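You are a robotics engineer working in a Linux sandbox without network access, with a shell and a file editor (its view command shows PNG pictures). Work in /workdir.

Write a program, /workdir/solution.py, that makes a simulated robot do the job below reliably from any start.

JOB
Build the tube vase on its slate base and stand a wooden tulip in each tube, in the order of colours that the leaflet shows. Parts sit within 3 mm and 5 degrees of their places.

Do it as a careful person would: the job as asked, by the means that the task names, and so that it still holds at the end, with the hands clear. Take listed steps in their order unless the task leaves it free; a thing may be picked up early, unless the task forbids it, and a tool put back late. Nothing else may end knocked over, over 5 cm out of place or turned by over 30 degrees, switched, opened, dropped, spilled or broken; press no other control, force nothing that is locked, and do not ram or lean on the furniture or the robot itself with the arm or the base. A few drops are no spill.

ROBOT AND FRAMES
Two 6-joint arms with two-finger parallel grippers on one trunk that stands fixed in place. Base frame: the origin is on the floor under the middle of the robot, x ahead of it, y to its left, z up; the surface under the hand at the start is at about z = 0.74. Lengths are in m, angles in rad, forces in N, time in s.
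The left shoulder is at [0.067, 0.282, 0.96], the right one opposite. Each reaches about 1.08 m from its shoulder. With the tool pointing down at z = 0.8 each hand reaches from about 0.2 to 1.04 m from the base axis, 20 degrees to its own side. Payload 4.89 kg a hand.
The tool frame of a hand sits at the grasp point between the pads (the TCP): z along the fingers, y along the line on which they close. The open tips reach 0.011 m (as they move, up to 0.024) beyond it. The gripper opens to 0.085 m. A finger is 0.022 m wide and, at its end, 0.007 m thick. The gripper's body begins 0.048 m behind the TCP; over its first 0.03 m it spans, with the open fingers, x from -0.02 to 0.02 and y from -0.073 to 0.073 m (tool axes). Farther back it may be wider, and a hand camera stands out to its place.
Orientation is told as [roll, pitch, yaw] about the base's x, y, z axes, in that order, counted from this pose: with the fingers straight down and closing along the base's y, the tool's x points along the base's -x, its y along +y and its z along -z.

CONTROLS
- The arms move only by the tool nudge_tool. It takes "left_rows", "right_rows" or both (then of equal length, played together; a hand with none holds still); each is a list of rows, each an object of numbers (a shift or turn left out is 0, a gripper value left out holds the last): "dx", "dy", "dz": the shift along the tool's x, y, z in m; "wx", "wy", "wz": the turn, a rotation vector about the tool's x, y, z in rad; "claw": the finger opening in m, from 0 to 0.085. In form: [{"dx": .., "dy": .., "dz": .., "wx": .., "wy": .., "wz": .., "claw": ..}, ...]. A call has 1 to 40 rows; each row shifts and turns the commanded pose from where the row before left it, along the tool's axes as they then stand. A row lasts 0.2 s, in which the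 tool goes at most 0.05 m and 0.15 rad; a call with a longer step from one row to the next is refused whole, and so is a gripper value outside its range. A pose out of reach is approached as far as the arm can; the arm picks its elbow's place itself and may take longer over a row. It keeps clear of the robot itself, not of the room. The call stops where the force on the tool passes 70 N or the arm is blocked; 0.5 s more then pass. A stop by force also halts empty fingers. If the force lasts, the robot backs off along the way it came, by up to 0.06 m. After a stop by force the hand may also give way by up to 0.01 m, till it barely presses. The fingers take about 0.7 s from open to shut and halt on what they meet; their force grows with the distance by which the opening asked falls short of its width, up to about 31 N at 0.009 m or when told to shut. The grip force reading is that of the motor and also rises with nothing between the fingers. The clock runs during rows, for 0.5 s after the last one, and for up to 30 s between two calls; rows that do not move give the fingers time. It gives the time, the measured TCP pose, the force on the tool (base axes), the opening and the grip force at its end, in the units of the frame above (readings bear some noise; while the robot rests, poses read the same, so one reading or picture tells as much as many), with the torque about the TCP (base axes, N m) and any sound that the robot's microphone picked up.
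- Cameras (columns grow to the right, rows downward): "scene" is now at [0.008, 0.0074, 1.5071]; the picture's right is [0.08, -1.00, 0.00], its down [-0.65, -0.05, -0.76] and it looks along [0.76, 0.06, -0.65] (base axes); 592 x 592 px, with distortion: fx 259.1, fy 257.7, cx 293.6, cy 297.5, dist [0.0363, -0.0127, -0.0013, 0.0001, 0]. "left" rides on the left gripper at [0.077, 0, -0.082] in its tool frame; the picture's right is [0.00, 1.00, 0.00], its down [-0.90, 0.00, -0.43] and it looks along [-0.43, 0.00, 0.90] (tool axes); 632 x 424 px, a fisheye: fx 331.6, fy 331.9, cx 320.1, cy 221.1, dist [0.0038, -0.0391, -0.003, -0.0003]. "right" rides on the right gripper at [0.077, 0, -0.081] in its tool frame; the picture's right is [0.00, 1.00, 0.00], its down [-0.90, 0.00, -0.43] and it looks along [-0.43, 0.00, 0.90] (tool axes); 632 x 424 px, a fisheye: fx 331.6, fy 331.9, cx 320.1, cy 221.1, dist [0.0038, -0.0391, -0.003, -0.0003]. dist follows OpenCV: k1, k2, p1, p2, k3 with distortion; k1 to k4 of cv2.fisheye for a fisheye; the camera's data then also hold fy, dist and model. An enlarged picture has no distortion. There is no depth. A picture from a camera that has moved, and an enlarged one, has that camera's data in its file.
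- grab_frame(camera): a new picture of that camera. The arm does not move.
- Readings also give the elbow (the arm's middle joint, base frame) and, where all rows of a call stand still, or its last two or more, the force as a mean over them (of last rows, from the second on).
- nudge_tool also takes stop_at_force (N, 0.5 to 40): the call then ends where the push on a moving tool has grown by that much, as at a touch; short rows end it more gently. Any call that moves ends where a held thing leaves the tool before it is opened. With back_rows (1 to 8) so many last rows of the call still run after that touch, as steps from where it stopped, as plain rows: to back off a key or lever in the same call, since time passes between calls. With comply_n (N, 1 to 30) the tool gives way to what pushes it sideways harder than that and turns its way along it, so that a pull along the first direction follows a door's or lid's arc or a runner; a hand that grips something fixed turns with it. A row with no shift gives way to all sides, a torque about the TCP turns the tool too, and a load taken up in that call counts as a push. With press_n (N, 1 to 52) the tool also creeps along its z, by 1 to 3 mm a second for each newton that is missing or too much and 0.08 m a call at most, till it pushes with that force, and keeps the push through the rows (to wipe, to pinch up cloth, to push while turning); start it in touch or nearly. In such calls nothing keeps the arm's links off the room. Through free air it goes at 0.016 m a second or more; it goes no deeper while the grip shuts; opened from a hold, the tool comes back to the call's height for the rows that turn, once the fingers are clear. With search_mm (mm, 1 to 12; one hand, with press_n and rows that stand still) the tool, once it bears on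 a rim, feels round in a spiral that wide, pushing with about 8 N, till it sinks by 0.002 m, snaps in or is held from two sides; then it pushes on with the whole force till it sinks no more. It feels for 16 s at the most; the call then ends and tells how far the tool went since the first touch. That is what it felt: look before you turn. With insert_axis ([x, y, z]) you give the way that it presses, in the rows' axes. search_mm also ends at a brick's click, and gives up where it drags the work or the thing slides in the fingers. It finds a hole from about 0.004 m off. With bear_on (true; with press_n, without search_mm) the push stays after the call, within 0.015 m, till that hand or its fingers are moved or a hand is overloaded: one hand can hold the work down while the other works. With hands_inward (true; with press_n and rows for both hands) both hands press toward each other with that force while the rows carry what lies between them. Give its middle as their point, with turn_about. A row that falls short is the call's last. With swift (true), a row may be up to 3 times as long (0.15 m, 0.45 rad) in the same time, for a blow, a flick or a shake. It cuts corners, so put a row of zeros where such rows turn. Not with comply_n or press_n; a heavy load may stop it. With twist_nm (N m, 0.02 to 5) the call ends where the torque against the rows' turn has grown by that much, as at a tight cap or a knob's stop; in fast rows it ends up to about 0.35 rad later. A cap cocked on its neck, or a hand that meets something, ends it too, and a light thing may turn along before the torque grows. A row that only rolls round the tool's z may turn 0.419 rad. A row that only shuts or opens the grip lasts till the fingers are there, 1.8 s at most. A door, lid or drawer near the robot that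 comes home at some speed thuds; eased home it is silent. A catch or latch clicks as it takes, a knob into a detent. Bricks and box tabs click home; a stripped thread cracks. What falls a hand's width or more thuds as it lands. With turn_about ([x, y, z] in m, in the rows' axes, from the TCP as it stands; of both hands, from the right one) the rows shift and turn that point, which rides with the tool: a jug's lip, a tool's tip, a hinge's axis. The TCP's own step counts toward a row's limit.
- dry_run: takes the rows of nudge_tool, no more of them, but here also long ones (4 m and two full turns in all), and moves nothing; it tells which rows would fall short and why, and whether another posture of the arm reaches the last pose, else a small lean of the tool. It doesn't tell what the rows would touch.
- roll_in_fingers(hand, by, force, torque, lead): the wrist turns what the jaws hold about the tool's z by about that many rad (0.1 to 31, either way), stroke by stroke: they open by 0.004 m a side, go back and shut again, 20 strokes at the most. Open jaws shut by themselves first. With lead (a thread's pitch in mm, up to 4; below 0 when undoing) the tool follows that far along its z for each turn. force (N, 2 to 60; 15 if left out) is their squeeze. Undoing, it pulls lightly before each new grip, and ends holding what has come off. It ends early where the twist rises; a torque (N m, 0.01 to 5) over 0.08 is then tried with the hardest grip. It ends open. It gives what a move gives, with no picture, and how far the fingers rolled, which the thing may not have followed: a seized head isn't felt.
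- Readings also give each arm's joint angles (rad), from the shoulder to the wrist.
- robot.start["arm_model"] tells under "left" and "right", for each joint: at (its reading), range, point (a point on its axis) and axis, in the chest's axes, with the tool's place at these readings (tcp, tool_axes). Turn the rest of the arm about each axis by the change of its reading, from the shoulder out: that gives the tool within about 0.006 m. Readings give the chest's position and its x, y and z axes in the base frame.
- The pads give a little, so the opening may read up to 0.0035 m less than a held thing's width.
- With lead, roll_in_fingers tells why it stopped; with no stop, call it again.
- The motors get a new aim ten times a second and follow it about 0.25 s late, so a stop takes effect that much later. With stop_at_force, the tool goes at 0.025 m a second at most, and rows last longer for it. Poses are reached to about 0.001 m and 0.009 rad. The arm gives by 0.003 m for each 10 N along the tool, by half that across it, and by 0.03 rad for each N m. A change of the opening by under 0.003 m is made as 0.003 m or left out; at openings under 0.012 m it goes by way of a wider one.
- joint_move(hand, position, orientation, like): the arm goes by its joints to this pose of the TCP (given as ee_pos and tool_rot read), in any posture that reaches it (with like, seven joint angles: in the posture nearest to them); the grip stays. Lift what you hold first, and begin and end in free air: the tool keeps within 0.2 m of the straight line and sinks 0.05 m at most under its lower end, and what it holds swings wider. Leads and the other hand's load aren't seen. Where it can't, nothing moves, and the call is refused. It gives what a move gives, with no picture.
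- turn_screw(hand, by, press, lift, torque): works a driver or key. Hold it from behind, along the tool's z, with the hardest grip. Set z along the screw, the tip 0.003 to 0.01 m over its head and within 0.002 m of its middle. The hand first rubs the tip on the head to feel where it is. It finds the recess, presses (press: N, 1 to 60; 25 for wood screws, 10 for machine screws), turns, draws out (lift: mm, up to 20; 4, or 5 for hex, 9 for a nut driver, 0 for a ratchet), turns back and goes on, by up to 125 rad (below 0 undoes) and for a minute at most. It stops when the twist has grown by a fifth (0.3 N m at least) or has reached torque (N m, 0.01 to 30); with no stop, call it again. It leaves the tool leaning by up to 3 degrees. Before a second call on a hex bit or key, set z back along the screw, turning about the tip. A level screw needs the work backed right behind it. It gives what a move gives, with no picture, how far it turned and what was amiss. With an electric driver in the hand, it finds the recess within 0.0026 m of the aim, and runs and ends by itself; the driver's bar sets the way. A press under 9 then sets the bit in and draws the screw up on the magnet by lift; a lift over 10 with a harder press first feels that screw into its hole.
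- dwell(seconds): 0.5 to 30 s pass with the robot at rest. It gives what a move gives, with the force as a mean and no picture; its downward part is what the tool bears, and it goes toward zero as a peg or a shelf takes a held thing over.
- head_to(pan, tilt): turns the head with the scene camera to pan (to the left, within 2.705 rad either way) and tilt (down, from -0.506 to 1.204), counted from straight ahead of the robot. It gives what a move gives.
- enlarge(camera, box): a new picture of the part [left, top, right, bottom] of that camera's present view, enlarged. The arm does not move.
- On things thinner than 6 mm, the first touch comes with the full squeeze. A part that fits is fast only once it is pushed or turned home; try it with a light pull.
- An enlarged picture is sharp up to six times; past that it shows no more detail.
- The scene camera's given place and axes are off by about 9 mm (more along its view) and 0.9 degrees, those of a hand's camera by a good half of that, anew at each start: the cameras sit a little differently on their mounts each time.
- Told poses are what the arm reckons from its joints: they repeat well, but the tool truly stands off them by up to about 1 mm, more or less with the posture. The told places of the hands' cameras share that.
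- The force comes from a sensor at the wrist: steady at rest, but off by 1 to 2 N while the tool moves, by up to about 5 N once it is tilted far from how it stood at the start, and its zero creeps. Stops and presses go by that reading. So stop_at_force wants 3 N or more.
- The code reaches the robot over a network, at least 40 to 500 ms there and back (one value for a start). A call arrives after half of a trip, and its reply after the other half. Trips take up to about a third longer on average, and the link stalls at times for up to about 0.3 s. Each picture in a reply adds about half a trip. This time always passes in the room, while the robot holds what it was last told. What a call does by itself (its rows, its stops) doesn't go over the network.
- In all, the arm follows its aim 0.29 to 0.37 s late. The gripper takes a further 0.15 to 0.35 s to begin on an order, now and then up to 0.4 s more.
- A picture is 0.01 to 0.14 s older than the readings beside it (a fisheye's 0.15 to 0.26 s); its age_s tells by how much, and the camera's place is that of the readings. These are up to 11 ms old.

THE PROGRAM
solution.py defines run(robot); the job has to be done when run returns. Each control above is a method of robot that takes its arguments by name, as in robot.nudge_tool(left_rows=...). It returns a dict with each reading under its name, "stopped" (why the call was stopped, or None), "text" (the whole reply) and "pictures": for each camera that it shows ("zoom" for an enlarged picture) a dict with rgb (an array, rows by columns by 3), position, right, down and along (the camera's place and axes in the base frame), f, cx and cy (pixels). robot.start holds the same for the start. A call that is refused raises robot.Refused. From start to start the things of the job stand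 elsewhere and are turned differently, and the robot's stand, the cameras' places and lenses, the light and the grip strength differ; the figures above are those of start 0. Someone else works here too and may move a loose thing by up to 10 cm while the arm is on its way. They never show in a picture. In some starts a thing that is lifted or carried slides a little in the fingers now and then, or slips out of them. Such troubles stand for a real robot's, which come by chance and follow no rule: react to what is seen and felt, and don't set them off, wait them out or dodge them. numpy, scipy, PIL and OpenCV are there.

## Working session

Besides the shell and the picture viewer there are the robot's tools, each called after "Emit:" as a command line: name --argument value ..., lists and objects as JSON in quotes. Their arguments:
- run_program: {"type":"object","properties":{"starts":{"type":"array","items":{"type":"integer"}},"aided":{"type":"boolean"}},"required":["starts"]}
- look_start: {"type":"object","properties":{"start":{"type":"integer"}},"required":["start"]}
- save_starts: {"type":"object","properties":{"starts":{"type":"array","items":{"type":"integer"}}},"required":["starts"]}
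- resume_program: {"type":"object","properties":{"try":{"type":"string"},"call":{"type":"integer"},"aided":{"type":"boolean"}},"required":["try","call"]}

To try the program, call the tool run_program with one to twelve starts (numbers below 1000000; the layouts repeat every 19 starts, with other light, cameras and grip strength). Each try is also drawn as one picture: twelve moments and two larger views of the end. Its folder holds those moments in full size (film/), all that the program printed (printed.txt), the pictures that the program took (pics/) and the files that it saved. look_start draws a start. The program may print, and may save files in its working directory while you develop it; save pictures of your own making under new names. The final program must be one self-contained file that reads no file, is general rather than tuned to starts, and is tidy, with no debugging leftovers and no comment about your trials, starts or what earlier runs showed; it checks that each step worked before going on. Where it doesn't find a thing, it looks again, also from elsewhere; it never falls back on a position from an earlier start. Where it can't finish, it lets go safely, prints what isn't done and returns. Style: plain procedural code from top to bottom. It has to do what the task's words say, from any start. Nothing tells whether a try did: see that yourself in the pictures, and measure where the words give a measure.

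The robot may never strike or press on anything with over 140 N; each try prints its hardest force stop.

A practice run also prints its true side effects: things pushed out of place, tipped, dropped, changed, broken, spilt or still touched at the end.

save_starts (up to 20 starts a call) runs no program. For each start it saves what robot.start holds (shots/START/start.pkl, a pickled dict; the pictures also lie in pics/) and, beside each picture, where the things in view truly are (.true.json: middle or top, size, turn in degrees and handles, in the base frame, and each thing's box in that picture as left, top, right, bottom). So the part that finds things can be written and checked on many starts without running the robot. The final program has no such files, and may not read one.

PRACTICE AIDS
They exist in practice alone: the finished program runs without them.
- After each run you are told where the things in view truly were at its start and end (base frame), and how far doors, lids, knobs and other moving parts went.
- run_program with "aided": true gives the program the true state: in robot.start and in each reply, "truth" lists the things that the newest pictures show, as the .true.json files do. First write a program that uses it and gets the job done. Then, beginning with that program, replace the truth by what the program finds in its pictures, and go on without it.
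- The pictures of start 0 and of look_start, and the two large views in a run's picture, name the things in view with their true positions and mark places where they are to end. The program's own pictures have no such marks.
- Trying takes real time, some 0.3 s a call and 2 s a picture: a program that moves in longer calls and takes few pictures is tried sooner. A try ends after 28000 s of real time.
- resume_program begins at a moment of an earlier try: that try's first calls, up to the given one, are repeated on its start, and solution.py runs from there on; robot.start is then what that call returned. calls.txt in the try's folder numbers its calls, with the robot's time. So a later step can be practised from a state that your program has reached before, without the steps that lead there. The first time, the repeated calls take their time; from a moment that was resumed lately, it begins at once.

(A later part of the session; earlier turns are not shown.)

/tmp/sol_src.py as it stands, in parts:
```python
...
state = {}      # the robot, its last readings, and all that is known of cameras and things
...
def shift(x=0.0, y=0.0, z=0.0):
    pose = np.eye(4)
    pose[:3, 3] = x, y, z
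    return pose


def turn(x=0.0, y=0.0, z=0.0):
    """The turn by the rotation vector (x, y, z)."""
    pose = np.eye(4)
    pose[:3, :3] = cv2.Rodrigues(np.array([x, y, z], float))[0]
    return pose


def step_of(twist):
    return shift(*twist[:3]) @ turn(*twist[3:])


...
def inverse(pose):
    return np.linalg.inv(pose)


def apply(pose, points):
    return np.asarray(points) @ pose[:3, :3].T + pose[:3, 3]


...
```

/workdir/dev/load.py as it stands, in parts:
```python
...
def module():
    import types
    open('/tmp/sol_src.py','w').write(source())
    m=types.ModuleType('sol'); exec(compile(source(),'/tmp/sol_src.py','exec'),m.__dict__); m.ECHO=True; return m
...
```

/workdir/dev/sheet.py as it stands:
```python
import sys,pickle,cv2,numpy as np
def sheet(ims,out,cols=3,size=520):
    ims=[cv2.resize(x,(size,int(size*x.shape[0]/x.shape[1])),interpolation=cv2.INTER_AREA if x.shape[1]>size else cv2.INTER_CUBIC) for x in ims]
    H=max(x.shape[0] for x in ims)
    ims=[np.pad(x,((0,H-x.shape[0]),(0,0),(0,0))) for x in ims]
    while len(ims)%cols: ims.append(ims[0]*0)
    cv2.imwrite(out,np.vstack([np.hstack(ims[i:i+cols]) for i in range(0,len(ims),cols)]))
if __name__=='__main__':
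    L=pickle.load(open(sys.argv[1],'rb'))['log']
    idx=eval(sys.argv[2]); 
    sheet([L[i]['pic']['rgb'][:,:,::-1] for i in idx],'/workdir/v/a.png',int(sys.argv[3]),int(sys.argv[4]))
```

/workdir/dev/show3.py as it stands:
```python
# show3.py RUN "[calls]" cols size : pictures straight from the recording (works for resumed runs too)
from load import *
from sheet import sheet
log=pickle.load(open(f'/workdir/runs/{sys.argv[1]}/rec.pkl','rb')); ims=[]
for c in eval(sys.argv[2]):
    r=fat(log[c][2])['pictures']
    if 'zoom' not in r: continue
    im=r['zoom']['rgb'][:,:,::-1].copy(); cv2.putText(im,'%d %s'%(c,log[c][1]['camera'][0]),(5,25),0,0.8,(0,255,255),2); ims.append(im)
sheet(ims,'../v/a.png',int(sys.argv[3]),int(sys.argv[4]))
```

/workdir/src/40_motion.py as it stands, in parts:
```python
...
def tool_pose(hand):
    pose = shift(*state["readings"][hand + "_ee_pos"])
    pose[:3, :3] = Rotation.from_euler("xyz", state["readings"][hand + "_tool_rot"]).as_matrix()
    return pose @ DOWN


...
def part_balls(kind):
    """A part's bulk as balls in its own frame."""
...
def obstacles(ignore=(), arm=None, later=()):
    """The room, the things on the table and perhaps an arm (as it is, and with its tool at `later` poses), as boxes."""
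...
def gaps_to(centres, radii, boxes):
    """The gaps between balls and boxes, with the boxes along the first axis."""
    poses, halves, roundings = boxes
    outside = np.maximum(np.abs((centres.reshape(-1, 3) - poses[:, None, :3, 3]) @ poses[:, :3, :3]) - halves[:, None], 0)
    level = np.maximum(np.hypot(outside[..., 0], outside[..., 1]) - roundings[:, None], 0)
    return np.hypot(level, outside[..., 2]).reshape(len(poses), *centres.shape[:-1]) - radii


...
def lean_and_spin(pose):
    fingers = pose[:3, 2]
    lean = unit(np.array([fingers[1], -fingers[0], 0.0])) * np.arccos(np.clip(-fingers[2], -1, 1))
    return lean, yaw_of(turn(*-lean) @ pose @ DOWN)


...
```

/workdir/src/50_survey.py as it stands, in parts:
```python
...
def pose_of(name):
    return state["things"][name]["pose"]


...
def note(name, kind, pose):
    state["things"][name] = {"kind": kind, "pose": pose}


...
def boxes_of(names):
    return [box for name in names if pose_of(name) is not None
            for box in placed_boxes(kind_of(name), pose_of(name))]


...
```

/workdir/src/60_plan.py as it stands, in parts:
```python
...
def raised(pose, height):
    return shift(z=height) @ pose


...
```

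View /workdir/v/a.png

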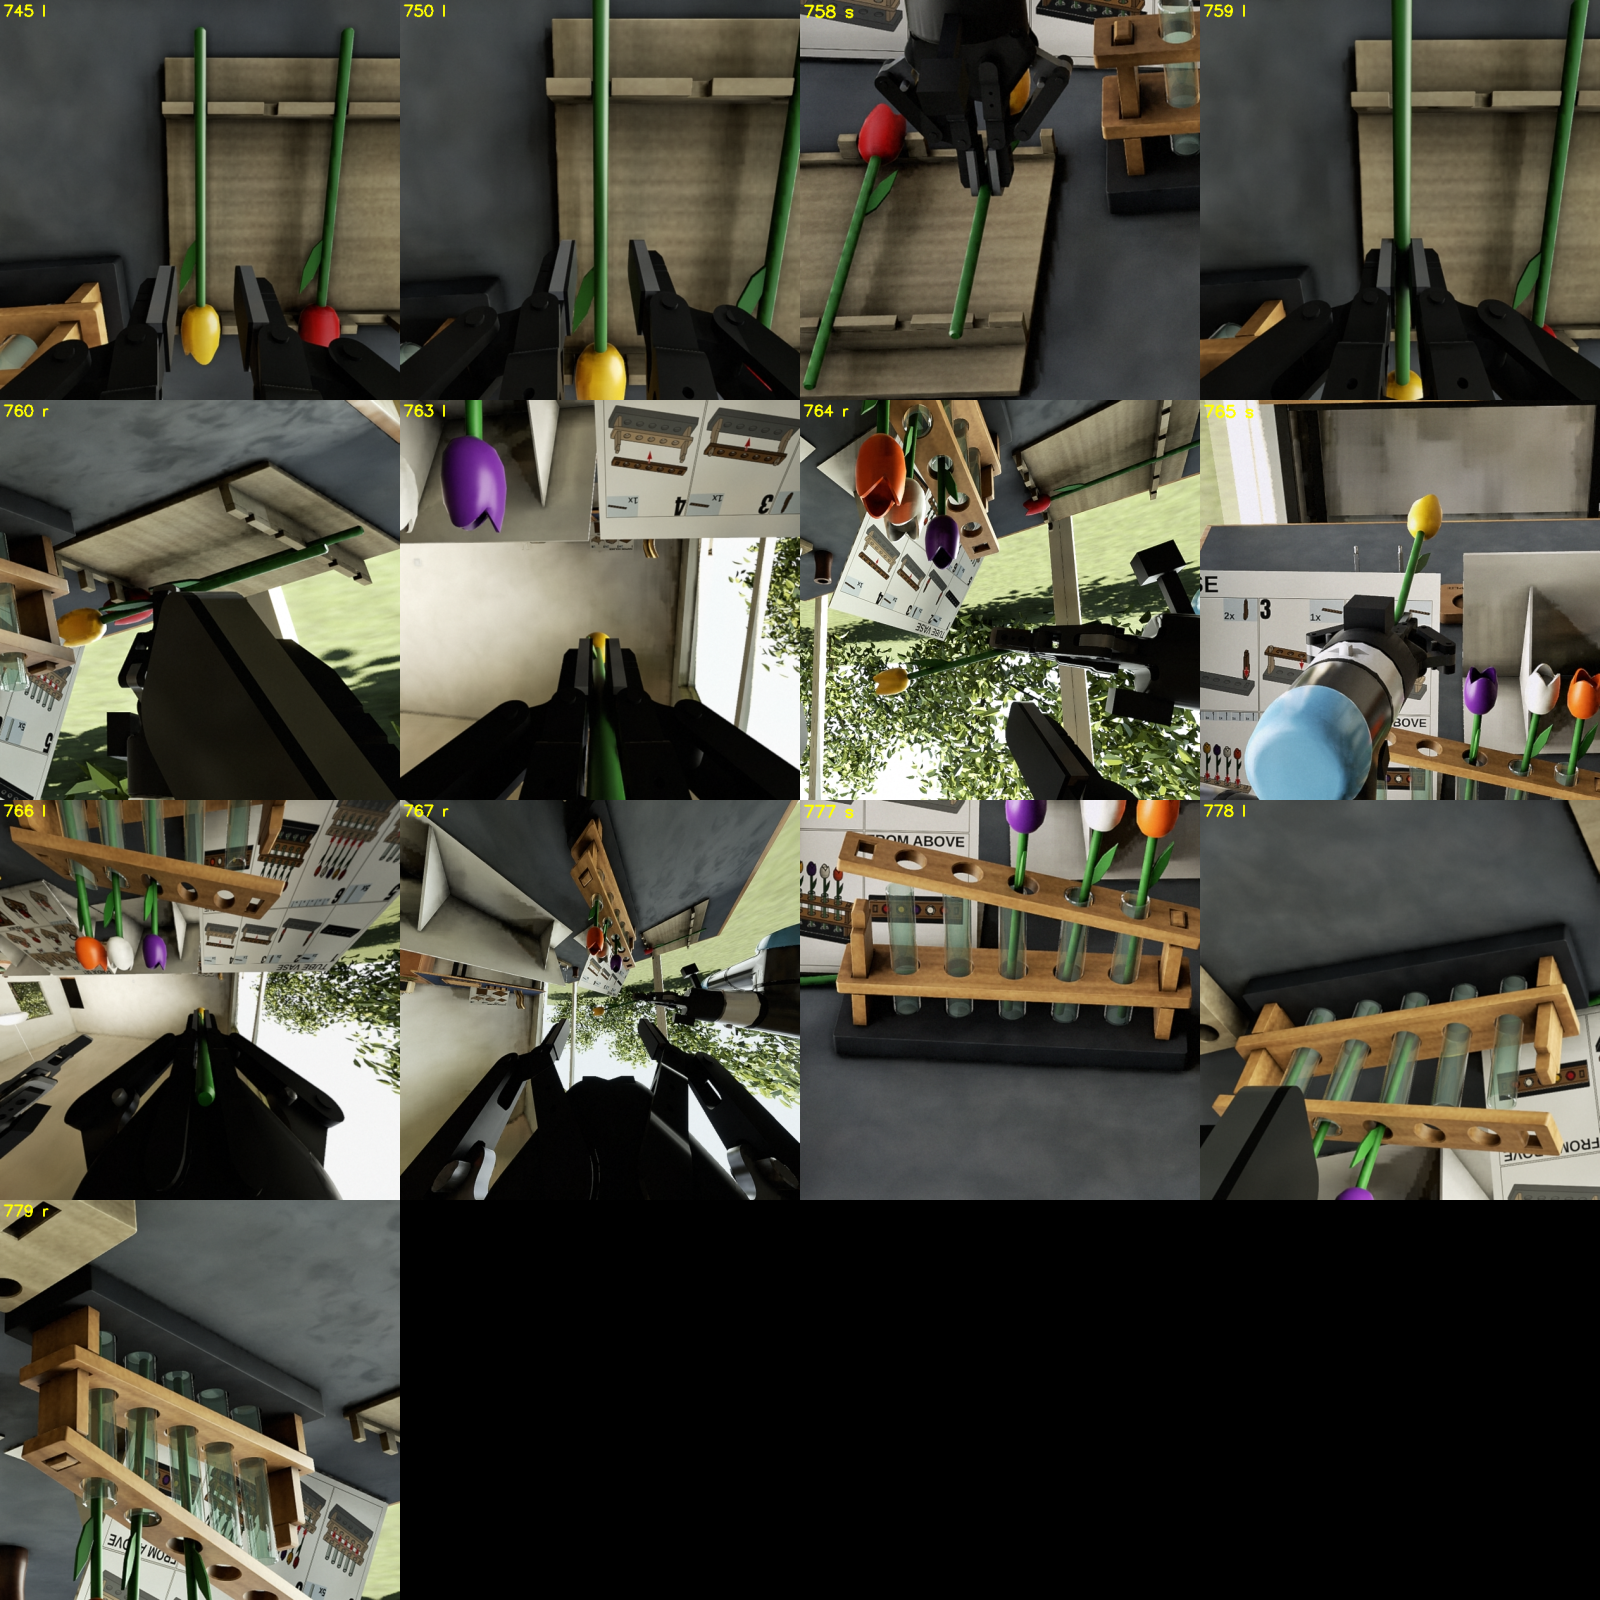

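```bash
cd /workdir/dev && cat > g1.py <<'E'
from load import *
m=module(); m.ECHO=False
run,snap,call,name=sys.argv[1],int(sys.argv[2]),int(sys.argv[3]),sys.argv[4]
log=pickle.load(open(f'/workdir/runs/{run}/rec.pkl','rb'))
m.state.update(pickle.load(open(f'/workdir/runs/{run}/snap_{snap}.pkl','rb')))
for i in range(call-6,call+4):
    n,kw,r=log[i]
    print(i,n,r.get('time_s'),{k:(len(v) if isinstance(v,list) else v) for k,v in (kw or {}).items()},r.get('left_wrist_force'),r.get('left_finger_gap'),r.get('stopped'))
    for t in r.get('truth') or []:
        if t['name'] in('slate base','narrow rail') or (t['name']=='wooden tulip' and t['centre'][1]>0): print('     ',t['name'],t['centre'],t['yaw'],t['tilt'])
prev=[r for n,kw,r in log[:call] if 'left_ee_pos' in r][-1]; m.state['readings']=prev
tool=m.tool_pose('left')
tul=m.raised(m.pose_of(name),0.045); hold=m.inverse(tool)@tul
m.note(name,'tulip',None); boxes=m.obstacles()
vase=[np.array(c) for c in zip(*m.boxes_of(['slate',*m.state['places']]))]
load=m.part_balls('tulip')
for row in log[call][1]['left_rows']:
    tool=tool@m.step_of(np.array([row.get(k,0) for k in('dx','dy','dz','wx','wy','wz')]))
    out=[]
    for sw in (0,0.3,0.6,0.9,1.3):
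        p=m.shift(z=0.012); P=tool@p@m.turn(y=sw)@m.inverse(p)@hold
        out.append(m.gaps_to(m.apply(P,load[:,:3]),load[:,3],vase).min()*1000)
    P=tool@hold
    print(np.round(tool[:3,3],3),np.round(m.lean_and_spin(tool)[0],2),'foot',np.round(P[:3,3],3),'head',np.round(m.apply(P,(0,0,.224)),3),np.round(out))
E
OMP_NUM_THREADS=1 timeout 570 python g1.py 019_start0 742 761 "tulip 4"; OMP_NUM_THREADS=1 timeout 570 python g1.py 018_start0 496 512 "tulip 3" | tail -45
```

```text
755 nudge_tool 1153.8 {'left_rows': 9, 'stop_at_force': 6} [-0.8, -0.2, -0.9] 0.0253 None
      slate base [0.812, -0.001, 0.752] -85.0 0
      narrow rail [0.811, -0.001, 0.866] -85.0 0
      wooden tulip [0.706, 0.318, 0.77] -89.0 90
      wooden tulip [0.708, 0.218, 0.77] -89.0 90
      wooden tulip [0.811, 0.004, 0.886] -125.0 3
756 nudge_tool 1155.7 {'left_rows': 3} [-0.7, -0.2, -0.6] 0.0077 None
      slate base [0.812, -0.001, 0.752] -85.0 0
      narrow rail [0.811, -0.001, 0.866] -85.0 0
      wooden tulip [0.706, 0.318, 0.77] -89.0 90
      wooden tulip [0.708, 0.22, 0.77] -89.0 90
      wooden tulip [0.811, 0.004, 0.886] -125.0 3
757 nudge_tool 1157.5 {'left_rows': 5} [-0.8, 0.4, -1.9] 0.0077 None
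      slate base [0.812, -0.001, 0.752] -85.0 0
      narrow rail [0.811, -0.001, 0.866] -85.0 0
      wooden tulip [0.706, 0.318, 0.77] -89.0 90
      wooden tulip [0.708, 0.22, 0.815] -89.0 90
      wooden tulip [0.811, 0.004, 0.886] -125.0 3
758 enlarge None {'camera': 'scene', 'box': 4} None None None
      slate base [0.812, -0.001, 0.752] -85.0 0
      narrow rail [0.811, -0.001, 0.866] -85.0 0
      wooden tulip [0.706, 0.318, 0.77] -89.0 90
      wooden tulip [0.708, 0.22, 0.815] -89.0 90
      wooden tulip [0.811, 0.004, 0.886] -125.0 3
759 enlarge None {'camera': 'left', 'box': 4} None None None
      slate base [0.812, -0.001, 0.752] -85.0 0
      narrow rail [0.811, -0.001, 0.866] -85.0 0
      wooden tulip [0.706, 0.318, 0.77] -89.0 90
      wooden tulip [0.708, 0.22, 0.815] -89.0 90
      wooden tulip [0.811, 0.004, 0.886] -125.0 3
760 enlarge None {'camera': 'right', 'box': 4} None None None
      slate base [0.812, -0.001, 0.752] -85.0 0
      narrow rail [0.811, -0.001, 0.866] -85.0 0
      wooden tulip [0.706, 0.318, 0.77] -89.0 90
      wooden tulip [0.708, 0.22, 0.815] -89.0 90
      wooden tulip [0.811, 0.004, 0.886] -125.0 3
761 nudge_tool 1165.1 {'left_rows': 26} [2.1, -1.2, 0.7] 0.0077 None
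      slate base [0.837, -0.012, 0.752] -95.0 0
      narrow rail [0.836, -0.021, 0.9] -95.0 13
      wooden tulip [0.706, 0.318, 0.77] -89.0 90
      wooden tulip [0.84, 0.04, 1.097] -79.0 77
762 nudge_tool 1169.7 {'right_rows': 18} [2.0, -0.9, 0.5] 0.0077 None
      slate base [0.837, -0.012, 0.752] -95.0 0
      narrow rail [0.836, -0.021, 0.9] -95.0 13
      wooden tulip [0.706, 0.318, 0.77] -89.0 90
      wooden tulip [0.84, 0.04, 1.097] -79.0 77
763 enlarge None {'camera': 'left', 'box': 4} None None None
      slate base [0.837, -0.012, 0.752] -95.0 0
      narrow rail [0.836, -0.021, 0.9] -95.0 13
      wooden tulip [0.706, 0.318, 0.77] -89.0 90
      wooden tulip [0.84, 0.04, 1.097] -79.0 77
764 enlarge None {'camera': 'right', 'box': 4} None None None
      slate base [0.837, -0.012, 0.752] -95.0 0
      narrow rail [0.836, -0.021, 0.9] -95.0 13
      wooden tulip [0.706, 0.318, 0.77] -89.0 90
      wooden tulip [0.84, 0.04, 1.097] -79.0 77
[0.721 0.218 0.834] [-0.01  0.19  0.  ] foot [0.584 0.213 0.815] head [0.808 0.22  0.821] [48. 48. 47. 48. 51.]
[0.723 0.215 0.838] [-0.01  0.17  0.  ] foot [0.586 0.211 0.816] head [0.81  0.216 0.828] [46. 44. 44. 44. 47.]
[0.724 0.211 0.843] [-0.01  0.13  0.  ] foot [0.588 0.207 0.817] head [0.811 0.212 0.836] [45. 40. 41. 40. 42.]
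[0.726 0.207 0.849] [-0.02  0.09  0.  ] foot [0.591 0.204 0.818] head [0.813 0.208 0.845] [38. 35. 36. 34. 37.]
[0.728 0.202 0.857] [-0.03  0.05  0.  ] foot [0.595 0.199 0.819] head [0.816 0.202 0.857] [31. 32. 29. 30. 30.]
[0.73  0.196 0.866] [-0.03 -0.01  0.  ] foot [0.6   0.193 0.82 ] head [0.818 0.195 0.87 ] [24. 26. 21. 23. 22.]
[0.733 0.189 0.876] [-0.04 -0.07  0.  ] foot [0.606 0.186 0.822] head [0.82  0.188 0.886] [18. 15. 18. 13. 17.]
[0.737 0.181 0.888] [-0.05 -0.15  0.  ] foot [0.613 0.179 0.825] head [0.823 0.179 0.905] [21.  7.  5.  6.  5.]
[0.74  0.172 0.901] [-0.07 -0.23  0.  ] foot [0.623 0.17  0.828] head [0.825 0.169 0.925] [28. 13. -4. -3. -7.]
[0.744 0.162 0.915] [-0.08 -0.32  0.  ] foot [0.634 0.16  0.832] head [0.826 0.159 0.947] [ 36.  31.  10. -11.  -5.]
[0.749 0.151 0.931] [-0.09 -0.41  0.  ] foot [0.647 0.15  0.837] head [0.827 0.148 0.97 ] [ 44.  44.  33.   9. -17.]
[0.753 0.14  0.946] [-0.11 -0.51  0.  ] foot [0.661 0.139 0.843] head [0.827 0.137 0.993] [52. 53. 46. 29.  1.]
[0.758 0.129 0.962] [-0.12 -0.61  0.  ] foot [0.676 0.128 0.85 ] head [0.827 0.126 1.016] [56. 60. 58. 44. 16.]
[0.762 0.118 0.978] [-0.14 -0.71  0.  ] foot [0.692 0.117 0.859] head [0.825 0.115 1.039] [55. 65. 70. 65. 35.]
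[0.766 0.108 0.993] [-0.15 -0.8   0.  ] foot [0.708 0.106 0.868] head [0.824 0.104 1.06 ] [52. 69. 73. 73. 58.]
[0.77  0.098 1.008] [-0.16 -0.89  0.  ] foot [0.724 0.096 0.877] head [0.821 0.094 1.079] [47. 70. 69. 66. 64.]
[0.774 0.089 1.021] [-0.18 -0.98  0.  ] foot [0.739 0.086 0.887] head [0.819 0.085 1.096] [41. 67. 65. 63. 59.]
[0.777 0.081 1.033] [-0.19 -1.05  0.  ] foot [0.752 0.078 0.896] head [0.816 0.077 1.111] [36. 62. 61. 59. 55.]
[0.78  0.073 1.043] [-0.2  -1.11  0.  ] foot [0.764 0.07  0.905] head [0.814 0.07  1.124] [31. 57. 57. 57. 53.]
[0.783 0.067 1.052] [-0.2  -1.17  0.  ] foot [0.774 0.064 0.914] head [0.812 0.064 1.134] [27. 51. 56. 56. 54.]
[0.785 0.062 1.059] [-0.21 -1.21  0.  ] foot [0.783 0.058 0.921] head [0.81  0.059 1.143] [27. 48. 53. 57. 56.]
[0.787 0.058 1.065] [-0.22 -1.25  0.  ] foot [0.79  0.054 0.927] head [0.808 0.055 1.15 ] [30. 43. 51. 57. 59.]
[0.788 0.054 1.07 ] [-0.22 -1.29  0.  ] foot [0.796 0.05  0.932] head [0.807 0.051 1.156] [32. 40. 49. 56. 61.]
[0.789 0.051 1.075] [-0.23 -1.31  0.  ] foot [0.801 0.047 0.937] head [0.806 0.048 1.161] [28. 38. 47. 57. 63.]
[0.79  0.048 1.079] [-0.23 -1.34  0.  ] foot [0.806 0.044 0.941] head [0.805 0.046 1.165] [24. 34. 46. 57. 65.]
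[0.79  0.048 1.079] [-0.23 -1.34  0.  ] foot [0.806 0.044 0.941] head [0.805 0.046 1.165] [24. 34. 46. 57. 65.]
      wooden tulip [0.856, 0.037, 1.112] -110.0 72
      wooden tulip [0.814, 0.003, 0.887] -127.0 3
515 enlarge None {'camera': 'right', 'box': 4} None None None
      slate base [0.812, -0.001, 0.752] -85.0 0
      narrow rail [0.811, -0.001, 0.866] -84.0 0
      wooden tulip [0.706, 0.317, 0.77] -89.0 90
      wooden tulip [0.856, 0.037, 1.112] -110.0 72
      wooden tulip [0.814, 0.003, 0.887] -127.0 3
[0.721 0.219 0.839] [0.   0.22 0.  ] foot [0.585 0.217 0.823] head [0.809 0.22  0.823] [48. 48. 47. 49. 52.]
[0.721 0.219 0.853] [0.   0.22 0.  ] foot [0.585 0.217 0.837] head [0.809 0.22  0.837] [51. 48. 49. 49. 52.]
[0.721 0.219 0.874] [0.   0.22 0.  ] foot [0.585 0.217 0.858] head [0.809 0.22  0.858] [47. 50. 49. 51. 52.]
[0.721 0.219 0.902] [0.   0.22 0.  ] foot [0.585 0.217 0.886] head [0.809 0.219 0.886] [49. 47. 51. 50. 57.]
[0.721 0.219 0.936] [0.   0.22 0.  ] foot [0.585 0.217 0.92 ] head [0.809 0.219 0.92 ] [63. 50. 48. 51. 58.]
[0.721 0.218 0.972] [0.   0.22 0.  ] foot [0.585 0.217 0.957] head [0.809 0.219 0.957] [89. 68. 54. 50. 58.]
[0.721 0.218 1.006] [0.   0.22 0.  ] foot [0.585 0.216 0.991] head [0.809 0.219 0.991] [118.  93.  74.  62.  62.]
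[0.721 0.218 1.035] [0.   0.22 0.  ] foot [0.585 0.216 1.019] head [0.809 0.219 1.019] [143. 117.  95.  80.  75.]
[0.721 0.218 1.055] [0.   0.22 0.  ] foot [0.585 0.216 1.04 ] head [0.809 0.219 1.04 ] [163. 135. 113.  96.  89.]
[0.721 0.218 1.069] [0.   0.22 0.  ] foot [0.585 0.216 1.054] head [0.809 0.219 1.054] [176. 148. 125. 107.  99.]
[0.721 0.218 1.079] [0.   0.22 0.  ] foot [0.585 0.216 1.064] head [0.809 0.219 1.063] [184. 157. 134. 116. 106.]
[0.722 0.215 1.079] [-0.    0.19  0.  ] foot [0.587 0.214 1.06 ] head [0.811 0.216 1.066] [184. 158. 134. 115. 104.]
[0.723 0.212 1.079] [-0.01  0.17  0.  ] foot [0.588 0.211 1.056] head [0.812 0.212 1.068] [184. 160. 134. 115. 102.]
[0.724 0.209 1.079] [-0.01  0.14  0.  ] foot [0.591 0.208 1.052] head [0.814 0.208 1.071] [185. 161. 135. 115. 100.]
[0.726 0.205 1.079] [-0.02  0.1   0.  ] foot [0.594 0.204 1.047] head [0.816 0.204 1.074] [181. 162. 136. 115.  97.]
[0.728 0.199 1.079] [-0.02  0.05  0.  ] foot [0.597 0.199 1.041] head [0.818 0.198 1.079] [177. 163. 138. 115.  96.]
[0.731 0.193 1.079] [-0.03 -0.    0.  ] foot [0.602 0.194 1.034] head [0.82  0.192 1.084] [173. 164. 139. 116.  95.]
[0.734 0.186 1.079] [-0.04 -0.07  0.  ] foot [0.608 0.187 1.025] head [0.823 0.184 1.089] [168. 158. 141. 116.  94.]
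[0.737 0.178 1.079] [-0.05 -0.14  0.  ] foot [0.616 0.179 1.016] head [0.825 0.176 1.096] [163. 152. 144. 118.  92.]
[0.741 0.169 1.079] [-0.06 -0.22  0.  ] foot [0.625 0.171 1.006] head [0.827 0.166 1.103] [158. 146. 136. 121.  91.]
[0.745 0.16  1.079] [-0.08 -0.31  0.  ] foot [0.636 0.161 0.996] head [0.829 0.156 1.111] [154. 141. 129. 121.  92.]
[0.749 0.149 1.079] [-0.09 -0.41  0.  ] foot [0.649 0.151 0.986] head [0.829 0.145 1.119] [147. 136. 123. 113.  97.]
[0.753 0.139 1.079] [-0.1  -0.51  0.  ] foot [0.663 0.14  0.977] head [0.829 0.134 1.126] [136. 132. 118. 105.  96.]
[0.758 0.128 1.079] [-0.12 -0.61  0.  ] foot [0.678 0.129 0.968] head [0.829 0.123 1.134] [125. 125. 114. 100.  87.]
[0.762 0.117 1.079] [-0.13 -0.7   0.  ] foot [0.694 0.118 0.961] head [0.827 0.112 1.14 ] [112. 115. 112.  96.  80.]
[0.767 0.107 1.079] [-0.15 -0.8   0.  ] foot [0.71  0.108 0.955] head [0.825 0.102 1.146] [ 96. 105. 105.  95.  76.]
[0.771 0.097 1.079] [-0.16 -0.89  0.  ] foot [0.725 0.098 0.95 ] head [0.823 0.092 1.151] [80. 94. 97. 94. 74.]
[0.774 0.088 1.079] [-0.17 -0.97  0.  ] foot [0.74  0.088 0.946] head [0.82  0.083 1.156] [68. 85. 89. 88. 73.]
[0.778 0.08  1.079] [-0.18 -1.04  0.  ] foot [0.753 0.08  0.944] head [0.818 0.075 1.159] [60. 75. 81. 83. 75.]
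[0.781 0.073 1.079] [-0.19 -1.11  0.  ] foot [0.765 0.073 0.943] head [0.815 0.068 1.161] [55. 66. 74. 78. 75.]
[0.783 0.067 1.078] [-0.2  -1.16  0.  ] foot [0.775 0.066 0.942] head [0.813 0.062 1.163] [49. 59. 68. 73. 72.]
[0.785 0.062 1.078] [-0.21 -1.21  0.  ] foot [0.784 0.061 0.942] head [0.811 0.058 1.164] [42. 53. 62. 69. 71.]
[0.787 0.058 1.078] [-0.21 -1.25  0.  ] foot [0.791 0.057 0.942] head [0.81  0.053 1.165] [37. 47. 57. 65. 69.]
[0.788 0.054 1.078] [-0.22 -1.28  0.  ] foot [0.797 0.053 0.942] head [0.808 0.05  1.166] [33. 42. 53. 62. 67.]
[0.79  0.051 1.078] [-0.22 -1.31  0.  ] foot [0.802 0.05  0.943] head [0.807 0.047 1.166] [29. 38. 49. 60. 66.]
[0.791 0.049 1.078] [-0.23 -1.33  0.  ] foot [0.806 0.047 0.943] head [0.806 0.044 1.167] [26. 34. 46. 56. 65.]
[0.791 0.049 1.078] [-0.23 -1.33  0.  ] foot [0.806 0.047 0.943] head [0.806 0.044 1.167] [26. 34. 46. 56. 65.]
```

```bash
cd /workdir/dev && cat > g2.py <<'E'
import sys,re,glob,numpy as np
rows={}
for run in sys.argv[1:]:
  for f in sorted(glob.glob(f'/workdir/runs/{run}*/log.txt')):
    L=[l for l in open(f).read().split('\n') if l.startswith('#')]
    for a,b in zip(L,L[1:]):
        mm=re.match(r'#(\d+)\s+there (\w+(?: rail)?) (\S+) (\[.*\]) (\[.*\])',b)
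        if not mm: continue
        E=re.findall(r'E\((\S+) (\S+) (\S+) tilt',a)
        err=np.linalg.norm([float(x) for x in E[-1]]) if E else -1
        rows.setdefault((mm[2],a.split()[1],'true' if err<6 else 'false'),[]).append((float(mm[3]),f.split('/')[-2],mm[1],mm[4],mm[5],round(err,1)))
for k,v in sorted(rows.items()):
    v.sort(reverse=k[2]=='false')
    print(k,len(v))
    for x in v[:2]:
        if (x[0]<0.04)==(k[2]=='true') or k[2]=='false' and x[0]>-0.04: print('     ',*x)
E
python g2.py 019
```

```text
('narrow rail', 'hold', 'true') 16
      0.02991 019_start83 205 [0.16 0.29 0.24 0] [156 370 140 0] 1.7
('narrow rail', 'seated', 'true') 5
('narrow rail', 'spot', 'true') 8
('slate', 'there', 'true') 1
      -0.08539 019_start0 779 [0.09 -0.02 -0.01 0] [184 491 211 0] -1
('tube', 'examined', 'true') 3
('tube', 'hold', 'true') 80
      0.01516 019_start83 319 [0.17 0.07 0.09 0.87] [172 88 83 40] 0.8
      0.01646 019_start39 323 [0.22 0.07 0.1 0.95] [172 88 82 40] 1.4
('tube', 'seated', 'false') 7
      -0.003715 019_start0 260 [-0.03 0.07 0.02 0.1] [14 49 172 60] 162.5
      -0.02514 019_start0 520 [-0.02 0.03 0.03 0.07] [13 50 172 60] 96.1
('tube', 'seated', 'true') 28
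('tube', 'spot', 'true') 56
      -0.00365 019_start83 340 [0.07 0.05 0.14 0.93] [86 44 90 18] 1.4
      0.01879 019_start83 418 [0.07 0.07 0.19 0.93] [86 44 90 18] 0.8
('tulip', 'examined', 'false') 103
('tulip', 'far', 'true') 1
('tulip', 'hold', 'false') 2
      0.09684 019_start83 591 [0.1 0.21 0.41 0.52] [56 100 66 121] 6.4
('tulip', 'hold', 'true') 72
      0.0273 019_start44 486 [0.09 0.1 0.2 0.74] [15 70 66 76] 1.3
      0.03243 019_start83 488 [0.02 0.1 0.31 0.66] [12 76 67 84] 2.6
('tulip', 'seated', 'false') 60
      0.03567 019_start0 2179 [0.21 0.11 0.15 0.46] [20 111 132 92] 12.2
      0.0349 019_start39 950 [0.06 0.1 0.23 0.46] [43 139 132 122] 6.6
('tulip', 'seated', 'true') 63
('tulip', 'spot', 'false') 1
('tulip', 'spot', 'true') 72
      0.03782 019_start0 714 [0.15 0.17 0.08 1] [34 74 17 67] 3.1
      0.03901 019_start0 676 [0.16 0.17 0.08 1] [38 74 20 67] 2.6
('upright', 'hold', 'true') 34
('upright', 'seated', 'true') 8
('upright', 'spot', 'true') 16
('vase', 'examined', 'true') 1
('vase', 'spot', 'false') 1
('vase', 'spot', 'true') 26
('vase', 'vase', 'true') 54
      0.003237 019_start83 322 [0.09 0.27 0.21 0] [211 836 609 0] 1.2
      0.0333 019_start0 468 [0.12 0.21 0.25 0] [65 780 588 0] 1.7
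('wide rail', 'hold', 'true') 16
('wide rail', 'seated', 'true') 4
('wide rail', 'spot', 'true') 8
```

```bash
cd /workdir/dev && OMP_NUM_THREADS=1 timeout 570 python show3.py 019_start39 "[668,669,670,671,672,673]" 3 480
```

```text
(no output)
```

View /workdir/v/a.png

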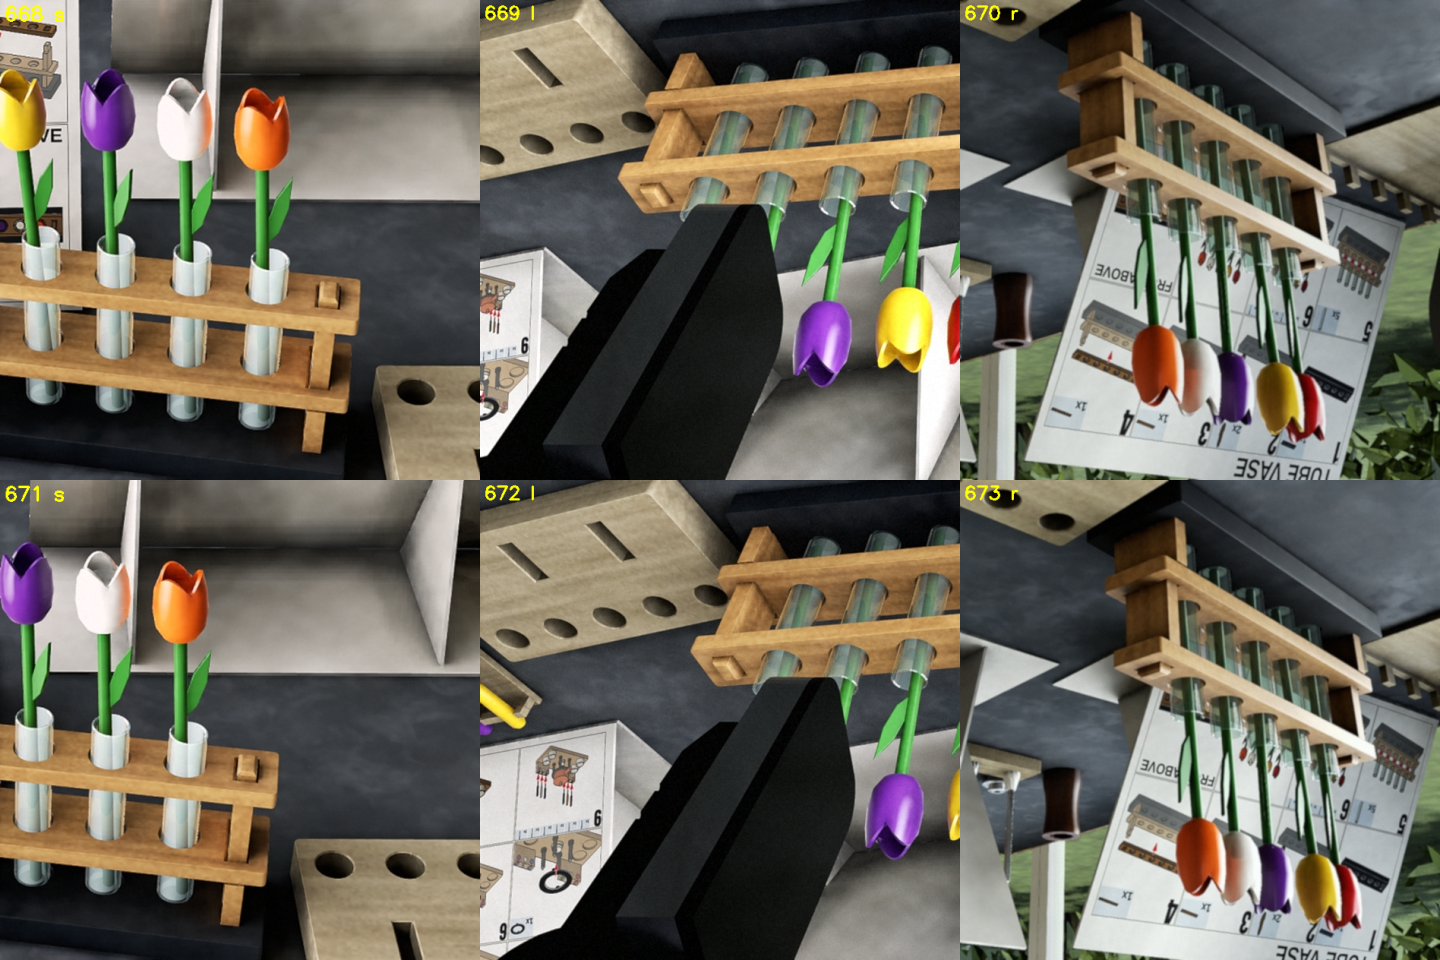

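```bash
cd /workdir/dev && cat >> g2.py <<'E'
print()
for k,v in sorted(rows.items()):
    if k[2]!='true': continue
    vals=np.array([[float(x) for x in r[3].strip('[]').split()] for r in v]); ns=np.array([[float(x) for x in r[4].strip('[]').split()] for r in v])
    vals[ns<15]=np.nan
    import warnings; warnings.simplefilter('ignore')
    print(k[:2],len(v),np.nanmin(vals,axis=0),np.round(np.nanmedian(vals,axis=0),2))
E
python g2.py 019 | sed -n '/^$/,$p'; cat ed.py
```

```text
('narrow rail', 'hold') 16 [0.16 0.28 0.24  nan] [0.29 0.32 0.31  nan]
('narrow rail', 'seated') 5 [0.27 0.3  0.28  nan] [0.31 0.34 0.31  nan]
('narrow rail', 'spot') 8 [0.32 0.33 0.36  nan] [0.35 0.39 0.41  nan]
('slate', 'there') 1 [ 0.09 -0.02 -0.01   nan] [ 0.09 -0.02 -0.01   nan]
('tube', 'examined') 3 [0.18 0.18 0.15 0.91] [0.21 0.24 0.25 0.98]
('tube', 'hold') 80 [0.09 0.07 0.05 0.27] [0.19 0.14 0.12 0.81]
('tube', 'seated') 28 [0.24 0.14 0.13 0.38] [0.31 0.2  0.18 0.51]
('tube', 'spot') 56 [0.07 0.05 0.11 0.23] [0.17 0.16 0.18 0.93]
('tulip', 'far') 1 [0.05 0.17 0.33 0.81] [0.05 0.17 0.33 0.81]
('tulip', 'hold') 72 [0.04 0.1  0.09 0.54] [0.16 0.19 0.34 0.82]
('tulip', 'seated') 63 [0.03 0.13 0.11 0.54] [0.17 0.16 0.23 0.73]
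('tulip', 'spot') 72 [0.06 0.15 0.08 0.88] [0.15 0.18 0.21 1.  ]
('upright', 'hold') 34 [0.19 0.26 0.17  nan] [0.35 0.34 0.24  nan]
('upright', 'seated') 8 [0.3  0.26 0.18  nan] [0.32 0.3  0.23  nan]
('upright', 'spot') 16 [0.12 0.18 0.15  nan] [0.22 0.3  0.22  nan]
('vase', 'examined') 1 [0.15 0.14 0.19  nan] [0.15 0.14 0.19  nan]
('vase', 'spot') 26 [0.17 0.18 0.18  nan] [0.22 0.19 0.22  nan]
('vase', 'vase') 54 [0.09 0.18 0.18  nan] [0.28 0.27 0.26  nan]
('wide rail', 'hold') 16 [0.21 0.28 0.22  nan] [0.3  0.34 0.33  nan]
('wide rail', 'seated') 4 [0.31 0.39 0.3   nan] [0.32 0.4  0.34  nan]
('wide rail', 'spot') 8 [0.32 0.39 0.44  nan] [0.36 0.42 0.44  nan]
import re
def sub(f,a,b):
    f='/workdir/src/'+f; s=open(f).read(); assert s.count(a)==1,(f,s.count(a),a); open(f,'w').write(s.replace(a,b))
def func(f,name,new):
    """replace the top-level function `name`"""
    f='/workdir/src/'+f; s=open(f).read()
    m=re.search(r'^def %s\(.*?(?=^\S|\Z)'%name,s,re.S|re.M); assert m,name
    m=re.search(r'^def %s\(.*?\n(?=\n\n\S|\n*\Z)'%name,s,re.S|re.M)
    open(f,'w').write(s[:m.start()]+(new.strip('\n')+'\n' if new.strip() else '')+(s[m.end():] if new.strip() else s[m.end():].lstrip('\n')))
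```

```bash
cd /workdir/dev && cat p4.py; ls /tmp/fits_* 2>/dev/null; OMP_NUM_THREADS=1 timeout 570 python p4.py 018_start39 018_start0 2>&1 | tail -40
```

```text
from p1 import *
def go(run):
    m=module(); m.ECHO=False; R=[]; rng=np.random.default_rng(1)
    for e,P in entries(m,run):
        kind=e['kind']
        if run=='018_start39' and e['call']>310: continue
        ok=m.is_there(P,kind,e['pose'],e['cover']); R.append((e['tag'],kind,'true' if e['dist']<6.5 else 'real',run,e['call'],float(m.LOG[-1].split('[')[0].split()[-1]),m.LOG[-1]))
        if kind=='vase':
            cov=e['cover']+[(e['pose']@m.shift(*b[:3]),b[3:6],b[6]) for b in m.SHAPES['vase']['boxes'][:-1]]
            ok=m.is_there(P,'slate',e['pose'],cov); R.append((e['tag'],'slate','true',run,e['call'],float(m.LOG[-1].split('[')[0].split()[-1]),m.LOG[-1]))
    return R
if __name__=='__main__':
    cv2.setNumThreads(1)
    R=sum(mp.Pool(2).map(go,sys.argv[1:]),[])
    for r in R:
        if (r[2]=='true' and r[5]<0.045) or r[2]=='real' and r[5]>-0.06: print(r[:5],r[6][11:])
/tmp/fits_018_start0.pkl
/tmp/fits_018_start39.pkl
/tmp/fits_018_start44.pkl
/tmp/fits_018_start80.pkl
('measure_vase', 'vase', 'true', '018_start39', 200)  vase -0.0603 [0.19 0.14 0.03 0] [26 118 238 0]
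('measure_vase', 'vase', 'true', '018_start39', 207)  vase -0.03632 [0.4 0.12 0.05 0] [34 101 250 0]
('spot', 'vase', 'true', '018_start39', 229)  vase -0.03101 [0.28 0.19 0.06 0] [1033 713 820 0]
('spot', 'tube', 'true', '018_start39', 250)  tube 0.04475 [0.08 0.09 0.13 0.66] [258 132 270 60]
('measure_vase', 'vase', 'true', '018_start39', 302)  vase -0.05361 [0.35 0.26 0.04 0] [242 146 63 0]
('measure_vase', 'slate', 'true', '018_start0', 185)  slate -1 [0 0 0 0] [0 0 0 0]
('measure_vase', 'slate', 'true', '018_start0', 301)  slate 0.03367 [0.01 0.12 0.1 0] [8 139 70 0]
('measure_vase', 'slate', 'true', '018_start0', 338)  slate 0.03482 [0 0.15 0.1 0] [0 164 44 0]
('measure_vase', 'slate', 'true', '018_start0', 376)  slate 0.02415 [0.23 0.09 0.2 0] [2 182 68 0]
('measure_vase', 'slate', 'true', '018_start0', 527)  slate 0.01941 [0.16 0.09 0.2 0] [64 49 19 0]
```

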